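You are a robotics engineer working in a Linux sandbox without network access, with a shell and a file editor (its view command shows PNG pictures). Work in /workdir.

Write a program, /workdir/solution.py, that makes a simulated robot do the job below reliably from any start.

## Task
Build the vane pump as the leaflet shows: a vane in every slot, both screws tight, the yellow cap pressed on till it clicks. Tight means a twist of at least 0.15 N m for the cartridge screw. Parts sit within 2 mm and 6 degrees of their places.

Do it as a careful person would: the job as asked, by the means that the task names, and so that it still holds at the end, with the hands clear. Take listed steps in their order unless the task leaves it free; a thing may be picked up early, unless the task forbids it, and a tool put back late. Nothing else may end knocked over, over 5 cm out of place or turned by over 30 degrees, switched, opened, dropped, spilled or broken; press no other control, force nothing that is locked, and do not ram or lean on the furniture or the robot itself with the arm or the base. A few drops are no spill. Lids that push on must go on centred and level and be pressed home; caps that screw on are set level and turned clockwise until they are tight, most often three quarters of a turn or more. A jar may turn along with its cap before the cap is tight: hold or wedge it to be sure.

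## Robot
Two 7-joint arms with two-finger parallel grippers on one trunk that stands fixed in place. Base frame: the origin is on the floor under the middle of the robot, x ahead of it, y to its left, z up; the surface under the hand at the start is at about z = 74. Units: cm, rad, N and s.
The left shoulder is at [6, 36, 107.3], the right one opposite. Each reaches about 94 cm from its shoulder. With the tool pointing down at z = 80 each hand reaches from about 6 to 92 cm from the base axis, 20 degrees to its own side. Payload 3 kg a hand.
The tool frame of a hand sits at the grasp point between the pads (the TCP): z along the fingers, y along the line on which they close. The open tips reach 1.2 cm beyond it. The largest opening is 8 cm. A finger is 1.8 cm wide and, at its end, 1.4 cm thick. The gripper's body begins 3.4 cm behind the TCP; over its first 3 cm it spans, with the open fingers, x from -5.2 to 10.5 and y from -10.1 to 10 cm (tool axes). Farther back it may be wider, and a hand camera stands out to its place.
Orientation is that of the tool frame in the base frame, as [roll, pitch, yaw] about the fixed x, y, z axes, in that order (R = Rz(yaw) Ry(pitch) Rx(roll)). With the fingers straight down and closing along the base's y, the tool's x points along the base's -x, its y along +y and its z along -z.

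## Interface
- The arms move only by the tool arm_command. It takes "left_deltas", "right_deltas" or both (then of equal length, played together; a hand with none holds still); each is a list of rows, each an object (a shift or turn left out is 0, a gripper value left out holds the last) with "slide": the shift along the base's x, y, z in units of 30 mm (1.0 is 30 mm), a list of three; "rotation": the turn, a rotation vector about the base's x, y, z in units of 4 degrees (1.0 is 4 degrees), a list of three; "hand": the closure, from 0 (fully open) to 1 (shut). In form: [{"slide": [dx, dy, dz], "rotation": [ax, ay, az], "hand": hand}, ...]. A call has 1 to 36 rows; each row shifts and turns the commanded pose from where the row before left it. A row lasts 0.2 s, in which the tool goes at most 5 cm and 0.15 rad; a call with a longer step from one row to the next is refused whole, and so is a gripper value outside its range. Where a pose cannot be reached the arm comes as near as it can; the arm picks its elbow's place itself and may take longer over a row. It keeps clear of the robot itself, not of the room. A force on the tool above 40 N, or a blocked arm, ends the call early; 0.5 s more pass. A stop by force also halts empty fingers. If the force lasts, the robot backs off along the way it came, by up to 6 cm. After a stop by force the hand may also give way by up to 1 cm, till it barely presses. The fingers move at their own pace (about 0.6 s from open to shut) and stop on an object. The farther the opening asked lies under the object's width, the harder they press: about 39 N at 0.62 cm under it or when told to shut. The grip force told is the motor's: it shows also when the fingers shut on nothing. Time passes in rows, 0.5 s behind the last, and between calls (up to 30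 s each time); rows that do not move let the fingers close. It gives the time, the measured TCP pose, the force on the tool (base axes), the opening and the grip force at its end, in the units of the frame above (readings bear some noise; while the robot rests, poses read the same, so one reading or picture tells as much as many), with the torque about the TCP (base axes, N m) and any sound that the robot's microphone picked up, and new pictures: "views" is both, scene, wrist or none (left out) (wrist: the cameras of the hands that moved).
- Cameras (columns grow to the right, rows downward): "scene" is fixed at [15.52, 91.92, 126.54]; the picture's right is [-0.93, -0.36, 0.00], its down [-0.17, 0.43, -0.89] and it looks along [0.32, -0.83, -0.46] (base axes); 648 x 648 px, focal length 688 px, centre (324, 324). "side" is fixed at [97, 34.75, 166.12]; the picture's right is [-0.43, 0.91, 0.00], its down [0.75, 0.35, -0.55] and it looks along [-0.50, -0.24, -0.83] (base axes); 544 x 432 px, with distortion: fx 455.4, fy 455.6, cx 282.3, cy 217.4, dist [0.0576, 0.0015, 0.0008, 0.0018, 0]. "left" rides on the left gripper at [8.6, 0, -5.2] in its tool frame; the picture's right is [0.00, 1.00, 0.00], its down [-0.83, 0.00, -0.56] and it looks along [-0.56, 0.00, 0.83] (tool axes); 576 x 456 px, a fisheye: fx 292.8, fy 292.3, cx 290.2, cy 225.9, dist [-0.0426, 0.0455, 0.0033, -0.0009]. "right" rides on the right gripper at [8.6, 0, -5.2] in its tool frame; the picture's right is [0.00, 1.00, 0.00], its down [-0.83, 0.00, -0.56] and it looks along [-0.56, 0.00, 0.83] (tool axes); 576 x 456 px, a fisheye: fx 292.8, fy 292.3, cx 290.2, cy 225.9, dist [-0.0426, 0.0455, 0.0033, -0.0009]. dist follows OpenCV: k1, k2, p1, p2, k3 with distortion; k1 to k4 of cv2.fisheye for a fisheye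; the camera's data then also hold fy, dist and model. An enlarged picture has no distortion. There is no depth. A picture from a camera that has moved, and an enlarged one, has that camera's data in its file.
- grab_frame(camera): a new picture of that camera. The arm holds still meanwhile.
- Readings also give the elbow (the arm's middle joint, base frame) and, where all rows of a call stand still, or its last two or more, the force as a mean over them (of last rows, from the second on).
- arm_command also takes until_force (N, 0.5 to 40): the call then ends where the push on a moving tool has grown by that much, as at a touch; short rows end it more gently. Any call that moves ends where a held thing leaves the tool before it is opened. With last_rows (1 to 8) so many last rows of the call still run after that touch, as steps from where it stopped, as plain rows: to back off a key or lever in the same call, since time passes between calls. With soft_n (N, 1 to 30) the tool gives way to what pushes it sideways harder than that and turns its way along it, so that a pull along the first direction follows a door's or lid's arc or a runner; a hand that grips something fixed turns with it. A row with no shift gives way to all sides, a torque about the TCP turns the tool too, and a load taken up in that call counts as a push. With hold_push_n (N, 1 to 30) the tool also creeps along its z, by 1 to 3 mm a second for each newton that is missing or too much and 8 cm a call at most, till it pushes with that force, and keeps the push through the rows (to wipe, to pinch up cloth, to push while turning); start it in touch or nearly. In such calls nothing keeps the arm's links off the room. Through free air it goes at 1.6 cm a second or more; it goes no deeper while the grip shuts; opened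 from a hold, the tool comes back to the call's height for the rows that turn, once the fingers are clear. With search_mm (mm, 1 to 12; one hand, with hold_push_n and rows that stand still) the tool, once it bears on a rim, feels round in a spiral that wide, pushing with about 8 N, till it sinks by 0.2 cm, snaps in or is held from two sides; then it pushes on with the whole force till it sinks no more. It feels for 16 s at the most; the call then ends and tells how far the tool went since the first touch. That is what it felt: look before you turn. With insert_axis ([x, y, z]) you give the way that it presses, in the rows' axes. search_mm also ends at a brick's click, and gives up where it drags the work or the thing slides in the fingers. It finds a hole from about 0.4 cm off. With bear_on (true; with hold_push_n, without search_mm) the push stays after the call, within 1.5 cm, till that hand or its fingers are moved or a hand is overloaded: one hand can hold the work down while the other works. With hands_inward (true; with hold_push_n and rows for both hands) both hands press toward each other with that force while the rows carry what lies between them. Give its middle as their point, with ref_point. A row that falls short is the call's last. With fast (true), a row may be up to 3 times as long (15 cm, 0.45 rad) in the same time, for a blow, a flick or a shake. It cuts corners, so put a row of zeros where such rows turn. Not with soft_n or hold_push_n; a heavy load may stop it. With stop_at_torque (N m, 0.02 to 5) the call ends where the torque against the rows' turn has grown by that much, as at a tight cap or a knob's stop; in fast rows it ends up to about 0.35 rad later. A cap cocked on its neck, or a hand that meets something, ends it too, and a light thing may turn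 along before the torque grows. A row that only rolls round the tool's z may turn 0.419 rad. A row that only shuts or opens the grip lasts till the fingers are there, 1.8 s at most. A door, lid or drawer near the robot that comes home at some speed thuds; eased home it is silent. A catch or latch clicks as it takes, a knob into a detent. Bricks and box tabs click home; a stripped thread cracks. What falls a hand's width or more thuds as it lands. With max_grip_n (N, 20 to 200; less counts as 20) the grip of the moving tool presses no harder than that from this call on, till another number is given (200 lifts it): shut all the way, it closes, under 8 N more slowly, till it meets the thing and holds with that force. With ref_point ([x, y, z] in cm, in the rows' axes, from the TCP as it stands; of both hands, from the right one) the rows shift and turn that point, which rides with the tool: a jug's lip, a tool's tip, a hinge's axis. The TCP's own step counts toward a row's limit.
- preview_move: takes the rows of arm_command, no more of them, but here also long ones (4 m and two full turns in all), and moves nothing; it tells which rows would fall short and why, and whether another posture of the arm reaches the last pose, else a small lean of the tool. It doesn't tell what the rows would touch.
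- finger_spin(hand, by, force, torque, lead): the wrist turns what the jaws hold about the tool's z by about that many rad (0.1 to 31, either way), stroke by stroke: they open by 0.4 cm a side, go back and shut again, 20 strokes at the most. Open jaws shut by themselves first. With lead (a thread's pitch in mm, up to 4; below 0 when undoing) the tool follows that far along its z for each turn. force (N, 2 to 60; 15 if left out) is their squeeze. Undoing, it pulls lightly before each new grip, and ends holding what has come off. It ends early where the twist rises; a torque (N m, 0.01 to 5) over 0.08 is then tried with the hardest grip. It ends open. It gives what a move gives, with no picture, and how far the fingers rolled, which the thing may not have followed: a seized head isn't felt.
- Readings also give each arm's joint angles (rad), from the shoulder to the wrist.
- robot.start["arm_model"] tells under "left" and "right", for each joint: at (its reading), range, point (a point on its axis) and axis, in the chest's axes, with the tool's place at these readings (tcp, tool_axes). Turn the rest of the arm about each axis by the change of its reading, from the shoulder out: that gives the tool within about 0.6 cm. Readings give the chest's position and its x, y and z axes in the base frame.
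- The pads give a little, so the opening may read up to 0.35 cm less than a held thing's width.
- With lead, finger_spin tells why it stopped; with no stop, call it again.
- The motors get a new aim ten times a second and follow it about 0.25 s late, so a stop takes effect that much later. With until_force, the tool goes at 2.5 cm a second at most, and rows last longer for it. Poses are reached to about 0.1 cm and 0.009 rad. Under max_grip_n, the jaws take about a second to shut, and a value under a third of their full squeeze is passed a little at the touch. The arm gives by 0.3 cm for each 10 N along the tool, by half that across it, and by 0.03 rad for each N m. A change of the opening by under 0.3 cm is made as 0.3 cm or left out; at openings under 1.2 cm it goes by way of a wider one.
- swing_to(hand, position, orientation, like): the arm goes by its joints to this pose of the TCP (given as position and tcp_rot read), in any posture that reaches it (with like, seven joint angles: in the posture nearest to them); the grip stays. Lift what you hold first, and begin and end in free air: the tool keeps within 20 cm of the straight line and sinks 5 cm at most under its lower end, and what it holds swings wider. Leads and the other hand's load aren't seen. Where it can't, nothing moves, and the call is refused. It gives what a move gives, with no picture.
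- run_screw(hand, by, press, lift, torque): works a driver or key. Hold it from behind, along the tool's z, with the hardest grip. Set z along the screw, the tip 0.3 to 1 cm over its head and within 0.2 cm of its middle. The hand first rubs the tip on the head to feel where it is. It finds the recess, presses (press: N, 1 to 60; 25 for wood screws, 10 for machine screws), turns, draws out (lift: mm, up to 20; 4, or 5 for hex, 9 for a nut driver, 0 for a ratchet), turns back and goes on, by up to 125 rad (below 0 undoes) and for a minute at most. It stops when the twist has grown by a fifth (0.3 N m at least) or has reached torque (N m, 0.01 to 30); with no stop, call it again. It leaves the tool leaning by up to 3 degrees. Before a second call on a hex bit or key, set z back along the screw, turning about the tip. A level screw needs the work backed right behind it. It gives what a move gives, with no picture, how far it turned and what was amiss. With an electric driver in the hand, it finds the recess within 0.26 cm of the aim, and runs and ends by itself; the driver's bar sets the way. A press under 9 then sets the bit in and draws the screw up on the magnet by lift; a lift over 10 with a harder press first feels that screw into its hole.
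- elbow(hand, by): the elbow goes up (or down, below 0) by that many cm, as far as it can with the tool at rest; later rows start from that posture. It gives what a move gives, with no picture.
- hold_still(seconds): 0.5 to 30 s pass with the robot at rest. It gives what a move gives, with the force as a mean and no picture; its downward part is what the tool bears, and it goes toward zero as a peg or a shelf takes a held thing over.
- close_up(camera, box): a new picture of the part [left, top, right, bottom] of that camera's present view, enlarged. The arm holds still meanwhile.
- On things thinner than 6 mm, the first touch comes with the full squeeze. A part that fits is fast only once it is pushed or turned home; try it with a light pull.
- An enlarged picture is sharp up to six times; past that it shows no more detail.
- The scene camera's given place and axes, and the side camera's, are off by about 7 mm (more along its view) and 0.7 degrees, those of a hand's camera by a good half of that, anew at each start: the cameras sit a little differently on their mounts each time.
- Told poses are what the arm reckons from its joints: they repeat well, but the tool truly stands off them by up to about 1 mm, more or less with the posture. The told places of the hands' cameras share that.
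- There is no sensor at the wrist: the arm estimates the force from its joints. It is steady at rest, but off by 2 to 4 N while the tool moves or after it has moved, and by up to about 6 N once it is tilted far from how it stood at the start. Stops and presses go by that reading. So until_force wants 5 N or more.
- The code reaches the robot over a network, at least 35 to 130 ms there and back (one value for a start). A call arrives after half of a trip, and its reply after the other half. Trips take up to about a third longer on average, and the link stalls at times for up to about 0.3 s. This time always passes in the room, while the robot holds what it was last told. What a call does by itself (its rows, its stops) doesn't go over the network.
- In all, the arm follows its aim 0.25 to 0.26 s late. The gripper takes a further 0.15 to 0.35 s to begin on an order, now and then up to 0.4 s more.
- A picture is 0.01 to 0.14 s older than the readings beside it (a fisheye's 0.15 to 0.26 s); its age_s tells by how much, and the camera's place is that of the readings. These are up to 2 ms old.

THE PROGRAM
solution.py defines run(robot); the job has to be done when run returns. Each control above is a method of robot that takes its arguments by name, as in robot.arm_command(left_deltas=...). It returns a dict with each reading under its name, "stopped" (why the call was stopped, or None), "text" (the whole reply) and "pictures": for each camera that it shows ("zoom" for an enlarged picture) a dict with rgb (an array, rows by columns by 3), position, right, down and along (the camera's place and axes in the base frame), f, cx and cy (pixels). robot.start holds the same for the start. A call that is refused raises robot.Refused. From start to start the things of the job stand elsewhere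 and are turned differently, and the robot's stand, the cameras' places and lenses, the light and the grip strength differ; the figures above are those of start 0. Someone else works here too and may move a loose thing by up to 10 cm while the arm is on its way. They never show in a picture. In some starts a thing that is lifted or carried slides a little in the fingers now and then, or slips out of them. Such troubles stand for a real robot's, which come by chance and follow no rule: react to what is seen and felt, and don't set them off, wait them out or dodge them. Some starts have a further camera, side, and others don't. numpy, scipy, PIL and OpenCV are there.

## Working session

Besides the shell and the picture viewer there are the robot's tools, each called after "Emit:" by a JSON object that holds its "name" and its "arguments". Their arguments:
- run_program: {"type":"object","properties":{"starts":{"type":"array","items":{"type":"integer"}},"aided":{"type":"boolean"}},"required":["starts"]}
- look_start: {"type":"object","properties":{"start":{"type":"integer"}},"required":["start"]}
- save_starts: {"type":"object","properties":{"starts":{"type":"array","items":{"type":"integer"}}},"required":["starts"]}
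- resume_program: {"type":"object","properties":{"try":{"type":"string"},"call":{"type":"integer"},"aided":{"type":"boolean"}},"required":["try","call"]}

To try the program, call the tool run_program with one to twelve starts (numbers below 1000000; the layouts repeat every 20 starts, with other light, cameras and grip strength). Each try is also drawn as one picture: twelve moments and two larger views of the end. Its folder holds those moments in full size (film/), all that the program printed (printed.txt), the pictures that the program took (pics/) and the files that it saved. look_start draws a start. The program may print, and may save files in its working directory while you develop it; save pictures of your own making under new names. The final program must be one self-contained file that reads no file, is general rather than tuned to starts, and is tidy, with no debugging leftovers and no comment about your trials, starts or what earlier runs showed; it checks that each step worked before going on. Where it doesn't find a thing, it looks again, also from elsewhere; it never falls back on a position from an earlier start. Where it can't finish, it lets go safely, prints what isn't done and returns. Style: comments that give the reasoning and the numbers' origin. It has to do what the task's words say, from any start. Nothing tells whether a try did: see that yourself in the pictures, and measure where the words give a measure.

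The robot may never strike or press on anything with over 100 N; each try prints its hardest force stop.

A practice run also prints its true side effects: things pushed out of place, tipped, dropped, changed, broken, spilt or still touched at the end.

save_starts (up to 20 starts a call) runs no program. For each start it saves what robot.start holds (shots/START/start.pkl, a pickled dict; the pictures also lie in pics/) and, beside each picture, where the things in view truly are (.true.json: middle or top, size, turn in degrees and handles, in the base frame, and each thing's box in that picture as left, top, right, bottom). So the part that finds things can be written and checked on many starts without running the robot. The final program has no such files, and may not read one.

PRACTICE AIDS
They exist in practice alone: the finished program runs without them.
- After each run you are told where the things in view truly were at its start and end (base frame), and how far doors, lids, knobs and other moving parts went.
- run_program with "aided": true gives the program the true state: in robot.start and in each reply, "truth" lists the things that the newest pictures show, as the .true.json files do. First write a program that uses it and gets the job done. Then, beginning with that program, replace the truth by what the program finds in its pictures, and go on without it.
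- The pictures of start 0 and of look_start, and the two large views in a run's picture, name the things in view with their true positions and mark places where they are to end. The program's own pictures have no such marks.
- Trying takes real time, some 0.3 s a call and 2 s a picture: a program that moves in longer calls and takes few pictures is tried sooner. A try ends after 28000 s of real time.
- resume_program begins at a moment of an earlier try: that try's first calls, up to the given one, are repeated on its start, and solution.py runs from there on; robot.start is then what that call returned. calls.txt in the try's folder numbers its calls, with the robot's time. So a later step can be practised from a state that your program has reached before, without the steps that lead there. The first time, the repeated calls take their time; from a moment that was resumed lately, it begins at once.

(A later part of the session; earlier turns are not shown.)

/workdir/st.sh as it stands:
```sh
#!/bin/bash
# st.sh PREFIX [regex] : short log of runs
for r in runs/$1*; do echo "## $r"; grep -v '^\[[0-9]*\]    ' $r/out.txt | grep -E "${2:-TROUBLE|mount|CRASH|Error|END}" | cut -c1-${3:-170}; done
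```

Emit:
{"name": "run_program", "arguments": {"starts": [10,11,12,13,14,15,16,17,18,19,20,21], "aided": true}}

```text
start 10: the program ran to its end; ended at 291 s after 198 calls; force stops 0; side effects: none; picture: runs/023_start10/film.png
truly, at the start (base frame, cm): vane pump body middle [49.5, -2.5, 77.9], turned -3.0 degrees; locating pin middle [32.0, -13.4, 76.5], turned -90.0 degrees; locating pin middle [32.0, -17.8, 76.5], turned -90.0 degrees; cam ring middle [33.4, 6.8, 75.1], turned 21.0 degrees; slotted rotor middle [63.3, 46.6, 75.1], turned 50.0 degrees; vane middle [33.0, 22.6, 75.6], turned -90.0 degrees; vane middle [33.0, 26.8, 75.6], turned -90.0 degrees; vane middle [33.0, 31.0, 75.6], turned -90.0 degrees; vane middle [33.0, 35.2, 75.6], turned -90.0 degrees; vane middle [33.0, 39.4, 75.6], turned -90.0 degrees; vane middle [42.0, 22.6, 75.6], turned -90.0 degrees; vane middle [42.0, 26.8, 75.6], turned -90.0 degrees; vane middle [42.0, 31.0, 75.6], turned -90.0 degrees; vane middle [42.0, 35.2, 75.6], turned -90.0 degrees; vane middle [42.0, 39.4, 75.6], turned -90.0 degrees; pressure plate middle [54.3, -21.5, 75.1], turned -53.0 degrees
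truly, at the end (base frame, cm): vane pump body middle [49.5, -2.5, 77.9], turned -3.0 degrees; locating pin middle [47.9, -5.7, 78.4], turned -102.0 degrees; locating pin middle [51.1, 0.7, 78.4], turned -96.0 degrees; cam ring middle [39.3, 4.4, 75.1], turned 27.0 degrees; slotted rotor middle [63.3, 46.6, 75.1], turned 50.0 degrees; vane middle [33.0, 22.6, 75.6], turned -90.0 degrees; vane middle [33.0, 26.8, 75.6], turned -90.0 degrees; vane middle [33.0, 31.0, 75.6], turned -90.0 degrees; vane middle [33.0, 35.2, 75.6], turned -90.0 degrees; vane middle [33.0, 39.4, 75.6], turned -90.0 degrees; vane middle [42.0, 22.6, 75.6], turned -90.0 degrees; vane middle [42.0, 26.8, 75.6], turned -90.0 degrees; vane middle [42.0, 31.0, 75.6], turned -90.0 degrees; vane middle [42.0, 35.2, 75.6], turned -90.0 degrees; vane middle [42.0, 39.4, 75.6], turned -90.0 degrees; pressure plate middle [54.3, -21.5, 75.1], turned -53.0 degrees
FAILED 21, in run
    job.persist(*st) if hasattr(job,'persist') else st[0](*st[1:])
    ~~~~~~~~~~~^^^^^
  File "solution.py", line 1315, in persist
    raise Trouble("gave up")
<run_path>.Trouble: gave up

start 11: the program ran to its end; ended at 638 s after 480 calls; force stops 0; side effects: none; picture: runs/023_start11/film.png
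truly, at the start (base frame, cm): vane pump body middle [58.8, -2.6, 77.9], turned -3.0 degrees; locating pin middle [42.0, -23.4, 76.5], turned -90.0 degrees; locating pin middle [42.0, -27.8, 76.5], turned -90.0 degrees; cam ring middle [42.9, -11.8, 75.1], turned -52.0 degrees; slotted rotor middle [60.5, 10.9, 75.1], turned -172.0 degrees; vane middle [43.0, 12.6, 75.6], turned -90.0 degrees; vane middle [43.0, 16.8, 75.6], turned -90.0 degrees; vane middle [43.0, 21.0, 75.6], turned -90.0 degrees; vane middle [43.0, 25.2, 75.6], turned -90.0 degrees; vane middle [43.0, 29.4, 75.6], turned -90.0 degrees; vane middle [52.0, 12.6, 75.6], turned -90.0 degrees; vane middle [52.0, 16.8, 75.6], turned -90.0 degrees; vane middle [52.0, 21.0, 75.6], turned -90.0 degrees; vane middle [52.0, 25.2, 75.6], turned -90.0 degrees; vane middle [52.0, 29.4, 75.6], turned -90.0 degrees; pressure plate middle [57.7, -20.0, 75.1], turned 17.0 degrees
truly, at the end (base frame, cm): vane pump body middle [58.9, -3.0, 77.9], turned -2.0 degrees; locating pin middle [57.3, -6.2, 78.5], turned -81.0 degrees; locating pin middle [60.4, 0.2, 78.5], turned -81.0 degrees; cam ring middle [58.8, -3.0, 78.7], turned -2.0 degrees; slotted rotor middle [58.8, -3.0, 78.7], turned 176.0 degrees; vane middle [58.0, -4.9, 78.7], turned -112.0 degrees; vane middle [60.5, -4.4, 78.7], turned -40.0 degrees; vane middle [49.7, 11.9, 74.2], turned -129.0 degrees; vane middle [60.6, -1.8, 78.7], turned 32.0 degrees; vane middle [58.3, -0.9, 78.7], turned -75.0 degrees; vane middle [56.8, -2.8, 78.7], turned -4.0 degrees; vane middle [57.0, -4.1, 78.7], turned 32.0 degrees; vane middle [59.3, -5.0, 78.7], turned -77.0 degrees; vane middle [61.0, -3.1, 78.7], turned -4.0 degrees; vane middle [59.6, -1.0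, 78.7], turned -112.0 degrees; pressure plate middle [57.7, -20.0, 75.1], turned 17.0 degrees
FAILED (*arguments)
  File "solution.py", line 1226, in fit
    part = min((p for p in self.parts if p.name == name), key=lambda p: apart(p.pose.p, self.pump.p))
ValueError: min() iterable argument is empty

start 12: the program ran to its end; ended at 213 s after 142 calls; force stops 0; side effects: none; picture: runs/023_start12/film.png
truly, at the start (base frame, cm): vane pump body middle [59.6, 4.4, 77.9], turned -151.0 degrees; locating pin middle [57.0, -18.4, 76.5], turned -90.0 degrees; locating pin middle [57.0, -22.8, 76.5], turned -90.0 degrees; cam ring middle [67.0, -12.9, 75.1], turned -6.0 degrees; slotted rotor middle [78.1, 1.5, 75.1], turned 73.0 degrees; vane middle [58.0, 17.6, 75.6], turned -90.0 degrees; vane middle [58.0, 21.8, 75.6], turned -90.0 degrees; vane middle [58.0, 26.0, 75.6], turned -90.0 degrees; vane middle [58.0, 30.2, 75.6], turned -90.0 degrees; vane middle [58.0, 34.4, 75.6], turned -90.0 degrees; vane middle [67.0, 17.6, 75.6], turned -90.0 degrees; vane middle [67.0, 21.8, 75.6], turned -90.0 degrees; vane middle [67.0, 26.0, 75.6], turned -90.0 degrees; vane middle [67.0, 30.2, 75.6], turned -90.0 degrees; vane middle [67.0, 34.4, 75.6], turned -90.0 degrees; pressure plate middle [80.5, -18.5, 75.1], turned -44.0 degrees
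truly, at the end (base frame, cm): vane pump body middle [59.6, 4.4, 77.9], turned -151.0 degrees; locating pin middle [59.4, -10.4, 74.4], turned -24.0 degrees; locating pin middle [59.9, 0.9, 78.4], turned -65.0 degrees; cam ring middle [67.0, -12.9, 75.1], turned -6.0 degrees; slotted rotor middle [78.1, 1.5, 75.1], turned 73.0 degrees; vane middle [58.0, 17.6, 75.6], turned -90.0 degrees; vane middle [58.0, 21.8, 75.6], turned -90.0 degrees; vane middle [58.0, 26.0, 75.6], turned -90.0 degrees; vane middle [58.0, 30.2, 75.6], turned -90.0 degrees; vane middle [58.0, 34.4, 75.6], turned -90.0 degrees; vane middle [67.0, 17.6, 75.6], turned -90.0 degrees; vane middle [67.0, 21.8, 75.6], turned -90.0 degrees; vane middle [67.0, 26.0, 75.6], turned -90.0 degrees; vane middle [67.0, 30.2, 75.6], turned -90.0 degrees; vane middle [67.0, 34.4, 75.6], turned -90.0 degrees; pressure plate middle [80.5, -18.5, 75.1], turned -44.0 degrees
FAILED (*arguments)
  File "solution.py", line 1226, in fit
    part = min((p for p in self.parts if p.name == name), key=lambda p: apart(p.pose.p, self.pump.p))
ValueError: min() iterable argument is empty

start 13: the program ran to its end; ended at 501 s after 343 calls; force stops 0; side effects: none; picture: runs/023_start13/film.png
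truly, at the start (base frame, cm): vane pump body middle [49.8, 5.1, 77.9], turned 81.0 degrees; locating pin middle [32.0, -13.4, 76.5], turned -90.0 degrees; locating pin middle [32.0, -17.8, 76.5], turned -90.0 degrees; cam ring middle [40.6, -15.0, 75.1], turned -87.0 degrees; slotted rotor middle [54.6, 48.8, 75.1], turned 40.0 degrees; vane middle [33.0, 22.6, 75.6], turned -90.0 degrees; vane middle [33.0, 26.8, 75.6], turned -90.0 degrees; vane middle [33.0, 31.0, 75.6], turned -90.0 degrees; vane middle [33.0, 35.2, 75.6], turned -90.0 degrees; vane middle [33.0, 39.4, 75.6], turned -90.0 degrees; vane middle [42.0, 22.6, 75.6], turned -90.0 degrees; vane middle [42.0, 26.8, 75.6], turned -90.0 degrees; vane middle [42.0, 31.0, 75.6], turned -90.0 degrees; vane middle [42.0, 35.2, 75.6], turned -90.0 degrees; vane middle [42.0, 39.4, 75.6], turned -90.0 degrees; pressure plate middle [53.4, -11.1, 75.1], turned 67.0 degrees
truly, at the end (base frame, cm): vane pump body middle [49.8, 5.1, 77.9], turned 82.0 degrees; locating pin middle [46.7, 7.1, 78.5], turned -64.0 degrees; locating pin middle [52.8, 3.2, 78.4], turned -58.0 degrees; cam ring middle [49.8, 5.2, 78.7], turned -99.0 degrees; slotted rotor middle [49.8, 5.1, 78.7], turned -99.0 degrees; vane middle [47.9, 6.1, 78.7], turned 153.0 degrees; vane middle [33.0, 26.8, 75.6], turned -90.0 degrees; vane middle [33.0, 31.0, 75.6], turned -90.0 degrees; vane middle [33.0, 35.2, 75.6], turned -90.0 degrees; vane middle [33.0, 39.4, 75.6], turned -90.0 degrees; vane middle [50.1, 7.2, 78.7], turned -99.0 degrees; vane middle [48.8, 6.9, 78.7], turned -63.0 degrees; vane middle [42.0, 31.0, 75.6], turned -90.0 degrees; vane middle [42.0, 35.2, 75.6], turned -90.0 degrees; vane middle [42.0, 39.4, 75.6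], turned -90.0 degrees; pressure plate middle [53.4, -11.1, 75.1], turned 67.0 degrees
FAILED 21, in run
    job.persist(*st) if hasattr(job,'persist') else st[0](*st[1:])
    ~~~~~~~~~~~^^^^^
  File "solution.py", line 1315, in persist
    raise Trouble("gave up")
<run_path>.Trouble: gave up

start 14: the program ran to its end; ended at 255 s after 172 calls; force stops 0; side effects: none; picture: runs/023_start14/film.png
truly, at the start (base frame, cm): vane pump body middle [64.1, 20.2, 77.9], turned 10.0 degrees; locating pin middle [42.0, -8.4, 76.5], turned -90.0 degrees; locating pin middle [42.0, -12.8, 76.5], turned -90.0 degrees; cam ring middle [52.2, -2.1, 75.1], turned -88.0 degrees; slotted rotor middle [41.4, 13.9, 75.1], turned 36.0 degrees; vane middle [43.0, 27.6, 75.6], turned -90.0 degrees; vane middle [43.0, 31.8, 75.6], turned -90.0 degrees; vane middle [43.0, 36.0, 75.6], turned -90.0 degrees; vane middle [43.0, 40.2, 75.6], turned -90.0 degrees; vane middle [43.0, 44.4, 75.6], turned -90.0 degrees; vane middle [52.0, 27.6, 75.6], turned -90.0 degrees; vane middle [52.0, 31.8, 75.6], turned -90.0 degrees; vane middle [52.0, 36.0, 75.6], turned -90.0 degrees; vane middle [52.0, 40.2, 75.6], turned -90.0 degrees; vane middle [52.0, 44.4, 75.6], turned -90.0 degrees; pressure plate middle [67.8, -7.2, 75.1], turned -172.0 degrees
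truly, at the end (base frame, cm): vane pump body middle [64.1, 20.2, 77.9], turned 10.0 degrees; locating pin middle [63.3, 16.7, 78.4], turned -13.0 degrees; locating pin middle [42.0, -12.8, 76.5], turned -90.0 degrees; cam ring middle [52.2, -2.1, 75.1], turned -88.0 degrees; slotted rotor middle [41.4, 13.9, 75.1], turned 36.0 degrees; vane middle [43.0, 27.6, 75.6], turned -90.0 degrees; vane middle [43.0, 31.8, 75.6], turned -90.0 degrees; vane middle [43.0, 36.0, 75.6], turned -90.0 degrees; vane middle [43.0, 40.2, 75.6], turned -90.0 degrees; vane middle [43.0, 44.4, 75.6], turned -90.0 degrees; vane middle [52.0, 27.6, 75.6], turned -90.0 degrees; vane middle [52.0, 31.8, 75.6], turned -90.0 degrees; vane middle [52.0, 36.0, 75.6], turned -90.0 degrees; vane middle [52.0, 40.2, 75.6], turned -90.0 degrees; vane middle [52.0, 44.4, 75.6], turned -90.0 degrees; pressure plate middle [67.8, -7.2, 75.1], turned -172.0 degrees
FAILED 21, in run
    job.persist(*st) if hasattr(job,'persist') else st[0](*st[1:])
    ~~~~~~~~~~~^^^^^
  File "solution.py", line 1315, in persist
    raise Trouble("gave up")
<run_path>.Trouble: gave up

start 15: the program ran to its end; ended at 1449 s after 730 calls; force stops 0; side effects: none; picture: runs/023_start15/film.png
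truly, at the start (base frame, cm): vane pump body middle [33.0, -13.3, 77.9], turned 33.0 degrees; locating pin middle [32.0, -33.4, 76.5], turned -90.0 degrees; locating pin middle [32.0, -37.8, 76.5], turned -90.0 degrees; cam ring middle [50.2, -24.3, 75.1], turned 88.0 degrees; slotted rotor middle [52.4, 20.2, 75.1], turned -98.0 degrees; vane middle [33.0, 2.6, 75.6], turned -90.0 degrees; vane middle [33.0, 6.8, 75.6], turned -90.0 degrees; vane middle [33.0, 11.0, 75.6], turned -90.0 degrees; vane middle [33.0, 15.2, 75.6], turned -90.0 degrees; vane middle [33.0, 19.4, 75.6], turned -90.0 degrees; vane middle [42.0, 2.6, 75.6], turned -90.0 degrees; vane middle [42.0, 6.8, 75.6], turned -90.0 degrees; vane middle [42.0, 11.0, 75.6], turned -90.0 degrees; vane middle [42.0, 15.2, 75.6], turned -90.0 degrees; vane middle [42.0, 19.4, 75.6], turned -90.0 degrees; pressure plate middle [60.8, -55.0, 75.1], turned 89.0 degrees
truly, at the end (base frame, cm): vane pump body middle [32.9, -13.4, 77.9], turned 34.0 degrees; locating pin middle [33.5, -16.9, 78.4], turned -90.0 degrees; locating pin middle [32.3, -9.8, 78.4], turned -66.0 degrees; cam ring middle [33.0, -13.3, 78.7], turned -146.0 degrees; slotted rotor middle [32.9, -13.3, 78.7], turned -146.0 degrees; vane middle [31.2, -14.5, 78.7], turned -147.0 degrees; vane middle [33.5, -15.3, 78.7], turned -75.0 degrees; vane middle [35.1, -13.4, 78.7], turned 177.0 degrees; vane middle [33.7, -11.3, 78.7], turned -110.0 degrees; vane middle [31.2, -12.1, 78.7], turned 142.0 degrees; vane middle [32.2, -15.3, 78.7], turned -111.0 degrees; vane middle [34.6, -14.7, 78.7], turned -38.0 degrees; vane middle [34.8, -12.0, 78.7], turned -146.0 degrees; vane middle [32.3, -11.4, 78.7], turned -74.0 degrees; vane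 middle [30.7, -13.3, 78.7], turned -1.0 degrees; pressure plate middle [32.9, -13.4, 80.9], turned -146.0 degrees
FAILED 21, in run
    job.persist(*st) if hasattr(job,'persist') else st[0](*st[1:])
    ~~~~~~~~~~~^^^^^
  File "solution.py", line 1315, in persist
    raise Trouble("gave up")
<run_path>.Trouble: gave up

start 16: the program ran to its end; ended at 590 s after 430 calls; force stops 0; side effects: vp plate is still touched; picture: runs/023_start16/film.png
truly, at the start (base frame, cm): vane pump body middle [56.2, 0.7, 77.9], turned -21.0 degrees; locating pin middle [52.0, -23.4, 76.5], turned -90.0 degrees; locating pin middle [52.0, -27.8, 76.5], turned -90.0 degrees; cam ring middle [62.4, -20.7, 75.1], turned -138.0 degrees; slotted rotor middle [72.9, 15.8, 75.1], turned -22.0 degrees; vane middle [53.0, 12.6, 75.6], turned -90.0 degrees; vane middle [53.0, 16.8, 75.6], turned -90.0 degrees; vane middle [53.0, 21.0, 75.6], turned -90.0 degrees; vane middle [53.0, 25.2, 75.6], turned -90.0 degrees; vane middle [53.0, 29.4, 75.6], turned -90.0 degrees; vane middle [62.0, 12.6, 75.6], turned -90.0 degrees; vane middle [62.0, 16.8, 75.6], turned -90.0 degrees; vane middle [62.0, 21.0, 75.6], turned -90.0 degrees; vane middle [62.0, 25.2, 75.6], turned -90.0 degrees; vane middle [62.0, 29.4, 75.6], turned -90.0 degrees; pressure plate middle [76.4, -15.8, 75.1], turned 76.0 degrees
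truly, at the end (base frame, cm): vane pump body middle [56.1, 0.7, 77.9], turned -20.0 degrees; locating pin middle [53.6, -1.9, 78.4], turned -76.0 degrees; locating pin middle [58.6, 3.3, 78.4], turned -71.0 degrees; cam ring middle [56.1, 0.8, 78.7], turned -20.0 degrees; slotted rotor middle [56.1, 0.7, 78.7], turned -20.0 degrees; vane middle [54.1, 1.4, 78.7], turned -20.0 degrees; vane middle [54.9, -0.9, 78.7], turned 52.0 degrees; vane middle [57.3, -1.1, 78.7], turned -57.0 degrees; vane middle [58.2, 1.3, 78.7], turned 16.0 degrees; vane middle [56.2, 2.8, 78.7], turned -92.0 degrees; vane middle [54.1, 0.1, 78.7], turned 16.0 degrees; vane middle [56.0, -1.4, 78.7], turned -92.0 degrees; vane middle [58.1, 0.0, 78.7], turned -20.0 degrees; vane middle [57.4, 2.3, 78.7], turned 53.0 degrees; vane middle [55.0, 2.4, 78.7], turned -56.0 degrees; pressure plate middle [57.8, 5.3, 85.5], turned 160.0 degrees
FAILED _pump(arm, step.pump)
    ~~~~~~~~~~~~~~^^^^^^^^^^^^^^^^
  File "solution.py", line 1170, in find_pump
    raise Trouble("the pump isn't where it was")
<run_path>.Trouble: the pump isn't where it was

start 17: the program ran to its end; ended at 353 s after 221 calls; force stops 0; side effects: none; picture: runs/023_start17/film.png
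truly, at the start (base frame, cm): vane pump body middle [50.2, 8.5, 77.9], turned 172.0 degrees; locating pin middle [32.0, -18.4, 76.5], turned -90.0 degrees; locating pin middle [32.0, -22.8, 76.5], turned -90.0 degrees; cam ring middle [44.5, -22.0, 75.1], turned 174.0 degrees; slotted rotor middle [29.3, 4.6, 75.1], turned -41.0 degrees; vane middle [33.0, 17.6, 75.6], turned -90.0 degrees; vane middle [33.0, 21.8, 75.6], turned -90.0 degrees; vane middle [33.0, 26.0, 75.6], turned -90.0 degrees; vane middle [33.0, 30.2, 75.6], turned -90.0 degrees; vane middle [33.0, 34.4, 75.6], turned -90.0 degrees; vane middle [42.0, 17.6, 75.6], turned -90.0 degrees; vane middle [42.0, 21.8, 75.6], turned -90.0 degrees; vane middle [42.0, 26.0, 75.6], turned -90.0 degrees; vane middle [42.0, 30.2, 75.6], turned -90.0 degrees; vane middle [42.0, 34.4, 75.6], turned -90.0 degrees; pressure plate middle [55.6, -7.7, 75.1], turned 174.0 degrees
truly, at the end (base frame, cm): vane pump body middle [50.3, 8.5, 77.9], turned 172.0 degrees; locating pin middle [48.4, 5.5, 78.4], turned -23.0 degrees; locating pin middle [52.2, 11.5, 78.5], turned -30.0 degrees; cam ring middle [50.2, 8.5, 78.7], turned 172.0 degrees; slotted rotor middle [29.3, 4.6, 75.1], turned -41.0 degrees; vane middle [33.0, 17.6, 75.6], turned -90.0 degrees; vane middle [33.0, 21.8, 75.6], turned -90.0 degrees; vane middle [33.0, 26.0, 75.6], turned -90.0 degrees; vane middle [33.0, 30.2, 75.6], turned -90.0 degrees; vane middle [33.0, 34.4, 75.6], turned -90.0 degrees; vane middle [42.0, 17.6, 75.6], turned -90.0 degrees; vane middle [42.0, 21.8, 75.6], turned -90.0 degrees; vane middle [42.0, 26.0, 75.6], turned -90.0 degrees; vane middle [42.0, 30.2, 75.6], turned -90.0 degrees; vane middle [42.0, 34.4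, 75.6], turned -90.0 degrees; pressure plate middle [55.6, -7.7, 75.1], turned 174.0 degrees
FAILED 21, in run
    job.persist(*st) if hasattr(job,'persist') else st[0](*st[1:])
    ~~~~~~~~~~~^^^^^
  File "solution.py", line 1315, in persist
    raise Trouble("gave up")
<run_path>.Trouble: gave up

start 18: the program ran to its end; ended at 880 s after 626 calls; force stops 0; side effects: none; picture: runs/023_start18/film.png
truly, at the start (base frame, cm): vane pump body middle [60.2, -2.9, 77.9], turned 15.0 degrees; locating pin middle [47.0, -28.4, 76.5], turned -90.0 degrees; locating pin middle [47.0, -32.8, 76.5], turned -90.0 degrees; cam ring middle [65.1, -18.3, 75.1], turned 63.0 degrees; slotted rotor middle [46.9, 34.8, 75.1], turned 164.0 degrees; vane middle [48.0, 7.6, 75.6], turned -90.0 degrees; vane middle [48.0, 11.8, 75.6], turned -90.0 degrees; vane middle [48.0, 16.0, 75.6], turned -90.0 degrees; vane middle [48.0, 20.2, 75.6], turned -90.0 degrees; vane middle [48.0, 24.4, 75.6], turned -90.0 degrees; vane middle [57.0, 7.6, 75.6], turned -90.0 degrees; vane middle [57.0, 11.8, 75.6], turned -90.0 degrees; vane middle [57.0, 16.0, 75.6], turned -90.0 degrees; vane middle [57.0, 20.2, 75.6], turned -90.0 degrees; vane middle [57.0, 24.4, 75.6], turned -90.0 degrees; pressure plate middle [57.6, -31.4, 75.1], turned -88.0 degrees
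truly, at the end (base frame, cm): vane pump body middle [60.4, -3.0, 77.9], turned 15.0 degrees; locating pin middle [59.8, -6.5, 78.4], turned -96.0 degrees; locating pin middle [60.9, 0.6, 78.5], turned -64.0 degrees; cam ring middle [60.3, -3.0, 78.7], turned -165.0 degrees; slotted rotor middle [60.4, -3.0, 78.7], turned -167.0 degrees; vane middle [60.1, -5.1, 78.7], turned -95.0 degrees; vane middle [62.2, -3.8, 78.7], turned 156.0 degrees; vane middle [62.4, -2.5, 78.7], turned -168.0 degrees; vane middle [60.6, -0.9, 78.7], turned -95.0 degrees; vane middle [58.5, -2.2, 78.7], turned -22.0 degrees; vane middle [58.3, -3.4, 78.7], turned 12.0 degrees; vane middle [58.8, -4.8, 78.7], turned 49.0 degrees; vane middle [61.4, -4.8, 78.7], turned -60.0 degrees; vane middle [61.8, -1.4, 78.7], turned 49.0 degrees; vane middle [59.3, -1.2, 78.7], turned -60.0 degrees; pressure plate middle [60.3, -2.9, 80.9], turned 16.0 degrees
FAILED 21, in run
    job.persist(*st) if hasattr(job,'persist') else st[0](*st[1:])
    ~~~~~~~~~~~^^^^^
  File "solution.py", line 1315, in persist
    raise Trouble("gave up")
<run_path>.Trouble: gave up

start 19: the program ran to its end; ended at 847 s after 617 calls; force stops 1, the hardest at 40 N; side effects: none; picture: runs/023_start19/film.png
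truly, at the start (base frame, cm): vane pump body middle [67.2, 4.7, 77.9], turned -56.0 degrees; locating pin middle [47.0, -18.4, 76.5], turned -90.0 degrees; locating pin middle [47.0, -22.8, 76.5], turned -90.0 degrees; cam ring middle [46.9, 1.5, 75.1], turned -27.0 degrees; slotted rotor middle [70.0, 28.9, 75.1], turned -12.0 degrees; vane middle [48.0, 17.6, 75.6], turned -90.0 degrees; vane middle [48.0, 21.8, 75.6], turned -90.0 degrees; vane middle [48.0, 26.0, 75.6], turned -90.0 degrees; vane middle [48.0, 30.2, 75.6], turned -90.0 degrees; vane middle [48.0, 34.4, 75.6], turned -90.0 degrees; vane middle [57.0, 17.6, 75.6], turned -90.0 degrees; vane middle [57.0, 21.8, 75.6], turned -90.0 degrees; vane middle [57.0, 26.0, 75.6], turned -90.0 degrees; vane middle [57.0, 30.2, 75.6], turned -90.0 degrees; vane middle [57.0, 34.4, 75.6], turned -90.0 degrees; pressure plate middle [69.4, -26.4, 75.1], turned -24.0 degrees
truly, at the end (base frame, cm): vane pump body middle [67.2, 4.6, 77.9], turned -56.0 degrees; locating pin middle [63.7, 4.0, 78.4], turned -45.0 degrees; locating pin middle [70.8, 5.3, 78.4], turned -90.0 degrees; cam ring middle [67.2, 4.7, 78.7], turned 124.0 degrees; slotted rotor middle [67.2, 4.6, 78.7], turned -56.0 degrees; vane middle [65.3, 4.0, 78.7], turned 16.0 degrees; vane middle [67.2, 2.6, 78.7], turned -92.0 degrees; vane middle [69.3, 3.9, 78.7], turned -21.0 degrees; vane middle [68.5, 6.3, 78.7], turned 51.0 degrees; vane middle [67.3, 6.8, 78.7], turned -92.0 degrees; vane middle [66.1, 6.3, 78.7], turned -56.0 degrees; vane middle [65.3, 5.3, 78.7], turned -19.0 degrees; vane middle [66.0, 3.0, 78.7], turned 52.0 degrees; vane middle [68.4, 2.9, 78.7], turned -56.0 degrees; vane middle [69.2, 5.2, 78.7], turned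 16.0 degrees; pressure plate middle [67.2, 4.6, 80.9], turned -56.0 degrees
FAILED 21, in run
    job.persist(*st) if hasattr(job,'persist') else st[0](*st[1:])
    ~~~~~~~~~~~^^^^^
  File "solution.py", line 1315, in persist
    raise Trouble("gave up")
<run_path>.Trouble: gave up

start 20: the program ran to its end; ended at 243 s after 156 calls; force stops 0; side effects: vp dowel1 is still touched; picture: runs/023_start20/film.png
truly, at the start (base frame, cm): vane pump body middle [47.1, 15.4, 77.9], turned 95.0 degrees; locating pin middle [37.0, -8.4, 76.5], turned -90.0 degrees; locating pin middle [37.0, -12.8, 76.5], turned -90.0 degrees; cam ring middle [64.2, -28.0, 75.1], turned -172.0 degrees; slotted rotor middle [35.2, 7.3, 75.1], turned -154.0 degrees; vane middle [38.0, 27.6, 75.6], turned -90.0 degrees; vane middle [38.0, 31.8, 75.6], turned -90.0 degrees; vane middle [38.0, 36.0, 75.6], turned -90.0 degrees; vane middle [38.0, 40.2, 75.6], turned -90.0 degrees; vane middle [38.0, 44.4, 75.6], turned -90.0 degrees; vane middle [47.0, 27.6, 75.6], turned -90.0 degrees; vane middle [47.0, 31.8, 75.6], turned -90.0 degrees; vane middle [47.0, 36.0, 75.6], turned -90.0 degrees; vane middle [47.0, 40.2, 75.6], turned -90.0 degrees; vane middle [47.0, 44.4, 75.6], turned -90.0 degrees; pressure plate middle [59.9, 2.6, 75.1], turned -74.0 degrees
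truly, at the end (base frame, cm): vane pump body middle [47.1, 15.4, 77.9], turned 95.0 degrees; locating pin middle [46.9, 17.1, 86.3], turned -76.0 degrees; locating pin middle [37.0, -12.8, 76.5], turned -90.0 degrees; cam ring middle [64.2, -28.0, 75.1], turned -172.0 degrees; slotted rotor middle [35.2, 7.3, 75.1], turned -154.0 degrees; vane middle [38.0, 27.6, 75.6], turned -90.0 degrees; vane middle [38.0, 31.8, 75.6], turned -90.0 degrees; vane middle [38.0, 36.0, 75.6], turned -90.0 degrees; vane middle [38.0, 40.2, 75.6], turned -90.0 degrees; vane middle [38.0, 44.4, 75.6], turned -90.0 degrees; vane middle [47.0, 27.6, 75.6], turned -90.0 degrees; vane middle [47.0, 31.8, 75.6], turned -90.0 degrees; vane middle [47.0, 36.0, 75.6], turned -90.0 degrees; vane middle [47.0, 40.2, 75.6], turned -90.0 degrees; vane middle [47.0, 44.4, 75.6], turned -90.0 degrees; pressure plate middle [59.9, 2.6, 75.1], turned -74.0 degrees
FAILED _pump(arm, step.pump)
    ~~~~~~~~~~~~~~^^^^^^^^^^^^^^^^
  File "solution.py", line 1170, in find_pump
    raise Trouble("the pump isn't where it was")
<run_path>.Trouble: the pump isn't where it was

start 21: the program ran to its end; ended at 190 s after 141 calls; force stops 0; side effects: none; picture: runs/023_start21/film.png
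truly, at the start (base frame, cm): vane pump body middle [60.5, 20.1, 77.9], turned -178.0 degrees; locating pin middle [42.0, -3.4, 76.5], turned -90.0 degrees; locating pin middle [42.0, -7.8, 76.5], turned -90.0 degrees; cam ring middle [59.8, -4.3, 75.1], turned -120.0 degrees; slotted rotor middle [44.1, 13.7, 75.1], turned 96.0 degrees; vane middle [43.0, 32.6, 75.6], turned -90.0 degrees; vane middle [43.0, 36.8, 75.6], turned -90.0 degrees; vane middle [43.0, 41.0, 75.6], turned -90.0 degrees; vane middle [43.0, 45.2, 75.6], turned -90.0 degrees; vane middle [43.0, 49.4, 75.6], turned -90.0 degrees; vane middle [52.0, 32.6, 75.6], turned -90.0 degrees; vane middle [52.0, 36.8, 75.6], turned -90.0 degrees; vane middle [52.0, 41.0, 75.6], turned -90.0 degrees; vane middle [52.0, 45.2, 75.6], turned -90.0 degrees; vane middle [52.0, 49.4, 75.6], turned -90.0 degrees; pressure plate middle [76.0, -14.2, 75.1], turned 36.0 degrees
truly, at the end (base frame, cm): vane pump body middle [60.5, 20.1, 77.9], turned -178.0 degrees; locating pin middle [42.0, -3.4, 76.5], turned -90.0 degrees; locating pin middle [42.0, -7.8, 76.5], turned -90.0 degrees; cam ring middle [59.8, -4.3, 75.1], turned -120.0 degrees; slotted rotor middle [44.1, 13.7, 75.1], turned 96.0 degrees; vane middle [43.0, 32.6, 75.6], turned -90.0 degrees; vane middle [43.0, 36.8, 75.6], turned -90.0 degrees; vane middle [43.0, 41.0, 75.6], turned -90.0 degrees; vane middle [43.0, 45.2, 75.6], turned -90.0 degrees; vane middle [43.0, 49.4, 75.6], turned -90.0 degrees; vane middle [52.0, 32.6, 75.6], turned -90.0 degrees; vane middle [52.0, 36.8, 75.6], turned -90.0 degrees; vane middle [52.0, 41.0, 75.6], turned -90.0 degrees; vane middle [52.0, 45.2, 75.6], turned -90.0 degrees; vane middle [52.0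, 49.4, 75.6], turned -90.0 degrees; pressure plate middle [76.0, -14.2, 75.1], turned 36.0 degrees
FAILED 21, in run
    job.persist(*st) if hasattr(job,'persist') else st[0](*st[1:])
    ~~~~~~~~~~~^^^^^
  File "solution.py", line 1315, in persist
    raise Trouble("gave up")
<run_path>.Trouble: gave up
```

```bash
cd /workdir && ./st.sh 023 'TROUBLE|SLID|END' 150
```

```text
## runs/023_start10
[123] TROUBLE the ring isn't where it was seen
[167] TROUBLE the jaws read 0.0 cm on the ring
[198] TROUBLE gave up
## runs/023_start11
[133] TROUBLE the ring didn't come up
[348] TROUBLE the right arm didn't get where it was sent
## runs/023_start12
[87] TROUBLE the right arm didn't get where it was sent
## runs/023_start13
[222] TROUBLE the right arm didn't get where it was sent
[279] TROUBLE the left arm didn't get where it was sent
[312] TROUBLE the left arm didn't get where it was sent
[343] TROUBLE gave up
## runs/023_start14
[88]  held#88 PIN TRUE locating pin d=[0.17 0.07 0.02] yaw -90.0 vs 93 tilt 0 vs 0 o=0.69 SLID
[106] TROUBLE the pin isn't where it was seen
[141] TROUBLE the pin isn't where it was seen
[172] TROUBLE gave up
## runs/023_start15
[276]  held#276 VANE TRUE vane d=[-0.22  0.16  0.  ] yaw -90.0 vs 90 tilt 1 vs 0 o=0.3 SLID
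[281]  held#281 VANE TRUE vane d=[-0.04  0.22  0.07] yaw 178.0 vs -2 tilt 1 vs 0 o=0.3 SLID
[300]  held#300 VANE TRUE vane d=[-0.37  0.06  0.02] yaw -90.0 vs 90 tilt 0 vs 0 o=0.3 SLID
[305]  held#305 VANE TRUE vane d=[-0.27  0.19  0.09] yaw -147.0 vs 33 tilt 0 vs 0 o=0.3 SLID
[320]  held#320 VANE TRUE vane d=[-0.28  0.14  0.01] yaw -90.0 vs 90 tilt 1 vs 0 o=0.29 SLID
[325]  held#325 VANE TRUE vane d=[-0.24  0.04  0.09] yaw -110.0 vs 70 tilt 0 vs 0 o=0.29 SLID
[369]  held#369 VANE TRUE vane d=[-0.26  0.17  0.  ] yaw -90.0 vs 90 tilt 1 vs 0 o=0.3 SLID
[450]  held#450 BUSH TRUE vane d=[20.74 10.7  -3.71] yaw 177.0 vs 68 tilt 0 vs 0 o=2.47 SLID
[455]  held#455 BUSH TRUE pressure plate d=[1.07 0.16 4.56] yaw -145.0 vs 94 tilt 0 vs 0 o=2.47 SLID
[477]  held#477 SCREW TRUE vane d=[12.44 -3.84  5.99] yaw 177.0 vs -24 tilt 0 vs 87 o=1.18 SLID
[482]  held#482 SCREW TRUE pressure plate d=[-1.41  2.08  6.04] yaw -145.0 vs 114 tilt 0 vs 43 o=1.18 SLID
[503]  held#503 SCREW TRUE locating pin d=[-3.92 23.04 -9.1 ] yaw -90.0 vs -128 tilt 0 vs 86 o=1.2 SLID
[521]  held#521 SCREW TRUE locating pin d=[11.11 -0.15  4.96] yaw -90.0 vs -39 tilt 0 vs 86 o=1.18 SLID
[526]  held#526 SCREW TRUE pressure plate d=[ 1.49 -1.06  6.12] yaw -145.0 vs 135 tilt 0 vs 43 o=1.18 SLID
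[549]  held#549 KEY TRUE locating pin d=[32.07 -9.43  1.12] yaw -90.0 vs 90 tilt 0 vs 0 o=1.56 SLID
[555]  held#555 KEY TRUE pressure plate d=[-0.36  3.56  8.52] yaw -146.0 vs -117 tilt 0 vs 0 o=1.56 SLID
[564]  held#564 KEY TRUE pressure plate d=[-0.2   3.51  8.38] yaw -146.0 vs -117 tilt 0 vs 0 o=1.56 SLID
[574]  held#574 KEY TRUE pressure plate d=[-0.21  3.44  8.32] yaw -146.0 vs -117 tilt 0 vs 0 o=1.56 SLID
[582]  held#582 KEY TRUE pressure plate d=[-0.25  3.72  8.19] yaw -146.0 vs -117 tilt 0 vs 0 o=1.56 SLID
[592]  held#592 KEY TRUE pressure plate d=[-0.2   3.44  8.15] yaw -146.0 vs -117 tilt 0 vs 0 o=1.56 SLID
[600]  held#600 KEY TRUE pressure plate d=[ 1.06 -3.35  8.49] yaw -146.0 vs -105 tilt 0 vs 0 o=1.56 SLID
[609]  held#609 KEY TRUE pressure plate d=[ 1.   -3.29  8.39] yaw -146.0 vs -105 tilt 0 vs 0 o=1.56 SLID
[617]  held#617 KEY TRUE pressure plate d=[ 1.12 -3.4   8.27] yaw -146.0 vs -106 tilt 0 vs 0 o=1.56 SLID
[625]  held#625 KEY TRUE pressure plate d=[ 1.11 -3.31  8.15] yaw -146.0 vs -106 tilt 0 vs 0 o=1.56 SLID
[633]  held#633 KEY TRUE pressure plate d=[-0.23  3.71  8.09] yaw -146.0 vs -117 tilt 0 vs 0 o=1.56 SLID
[641]  held#641 KEY TRUE pressure plate d=[ 1.03 -3.43  8.06] yaw -146.0 vs -106 tilt 0 vs 0 o=1.56 SLID
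[647]  held#647 KEY TRUE locating pin d=[32.14 -9.47  6.26] yaw -90.0 vs 90 tilt 0 vs 0 o=1.56 SLID
[661] TROUBLE the cap isn't where it was seen
[699] TROUBLE the cap isn't where it was seen
[730] TROUBLE gave up
## runs/023_start16
[329]  held#329 VANE TRUE vane d=[0.19 0.04 0.01] yaw -90.0 vs 90 tilt 1 vs 0 o=0.32 SLID
[426] TROUBLE the pump isn't where it was
## runs/023_start17
[151] TROUBLE the right arm didn't get where it was sent
[189] TROUBLE the right arm didn't get where it was sent
[221] TROUBLE gave up
## runs/023_start18
[455]  held#455 BUSH TRUE locating pin d=[30.62 32.96 -3.62] yaw -96.0 vs 169 tilt 1 vs 0 o=2.47 SLID
[460]  held#460 BUSH TRUE pressure plate d=[ 1.02 -0.08  4.57] yaw 16.0 vs -144 tilt 0 vs 0 o=2.47 SLID
[482]  held#482 SCREW TRUE locating pin d=[-13.43 -10.79 -17.92] yaw -96.0 vs 143 tilt 1 vs 86 o=1.19 SLID
[483] TROUBLE the screw didn't come up
[526]  held#526 SCREW TRUE locating pin d=[-14.24  -0.64 -18.64] yaw -96.0 vs 122 tilt 1 vs 86 o=1.15 SLID
[531]  held#531 SCREW TRUE pressure plate d=[-0.29  3.04  6.05] yaw 16.0 vs 76 tilt 0 vs 43 o=1.13 SLID
[541] TROUBLE the screw isn't where it was seen
[586]  held#586 SCREW TRUE locating pin d=[-4.67 28.08 -4.03] yaw -96.0 vs -34 tilt 0 vs 86 o=1.19 SLID
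[594] TROUBLE the screw isn't where it was seen
[626] TROUBLE gave up
## runs/023_start19
[138] TROUBLE the ring didn't come up
[472]  held#472 PLATE TRUE pressure plate d=[-0.1  -0.1   0.34] yaw -56.0 vs 124 tilt 0 vs 0 o=4.16 SLID
[484]  held#484 PLATE TRUE pressure plate d=[-0.06 -0.09  0.28] yaw -55.0 vs 125 tilt 2 vs 0 o=4.16 SLID
[504]  held#504 BUSH TRUE vane d=[-12.71  39.45  -1.25] yaw 52.0 vs 107 tilt 0 vs 0 o=2.52 SLID
[509]  held#509 BUSH TRUE pressure plate d=[0.48 0.29 4.57] yaw -56.0 vs 144 tilt 0 vs 11 o=2.52 SLID
[532]  held#532 SCREW TRUE vane d=[-9.36 15.18 -7.28] yaw -92.0 vs 16 tilt 0 vs 86 o=1.2 SLID
[548]  held#548 SCREW TRUE locating pin d=[ 6.15 10.48  0.43] yaw -45.0 vs -44 tilt 0 vs 86 o=1.2 SLID
[550] TROUBLE the right arm didn't get where it was sent
[585] TROUBLE no hand gets at the screw
[617] TROUBLE gave up
## runs/023_start20
[31] TROUBLE the part to measure the camera on wasn't seen
[152] TROUBLE the pump isn't where it was
## runs/023_start21
[37] TROUBLE the part to measure the camera on wasn't seen
[109] TROUBLE the part to measure the camera on wasn't seen
[141] TROUBLE gave up
```

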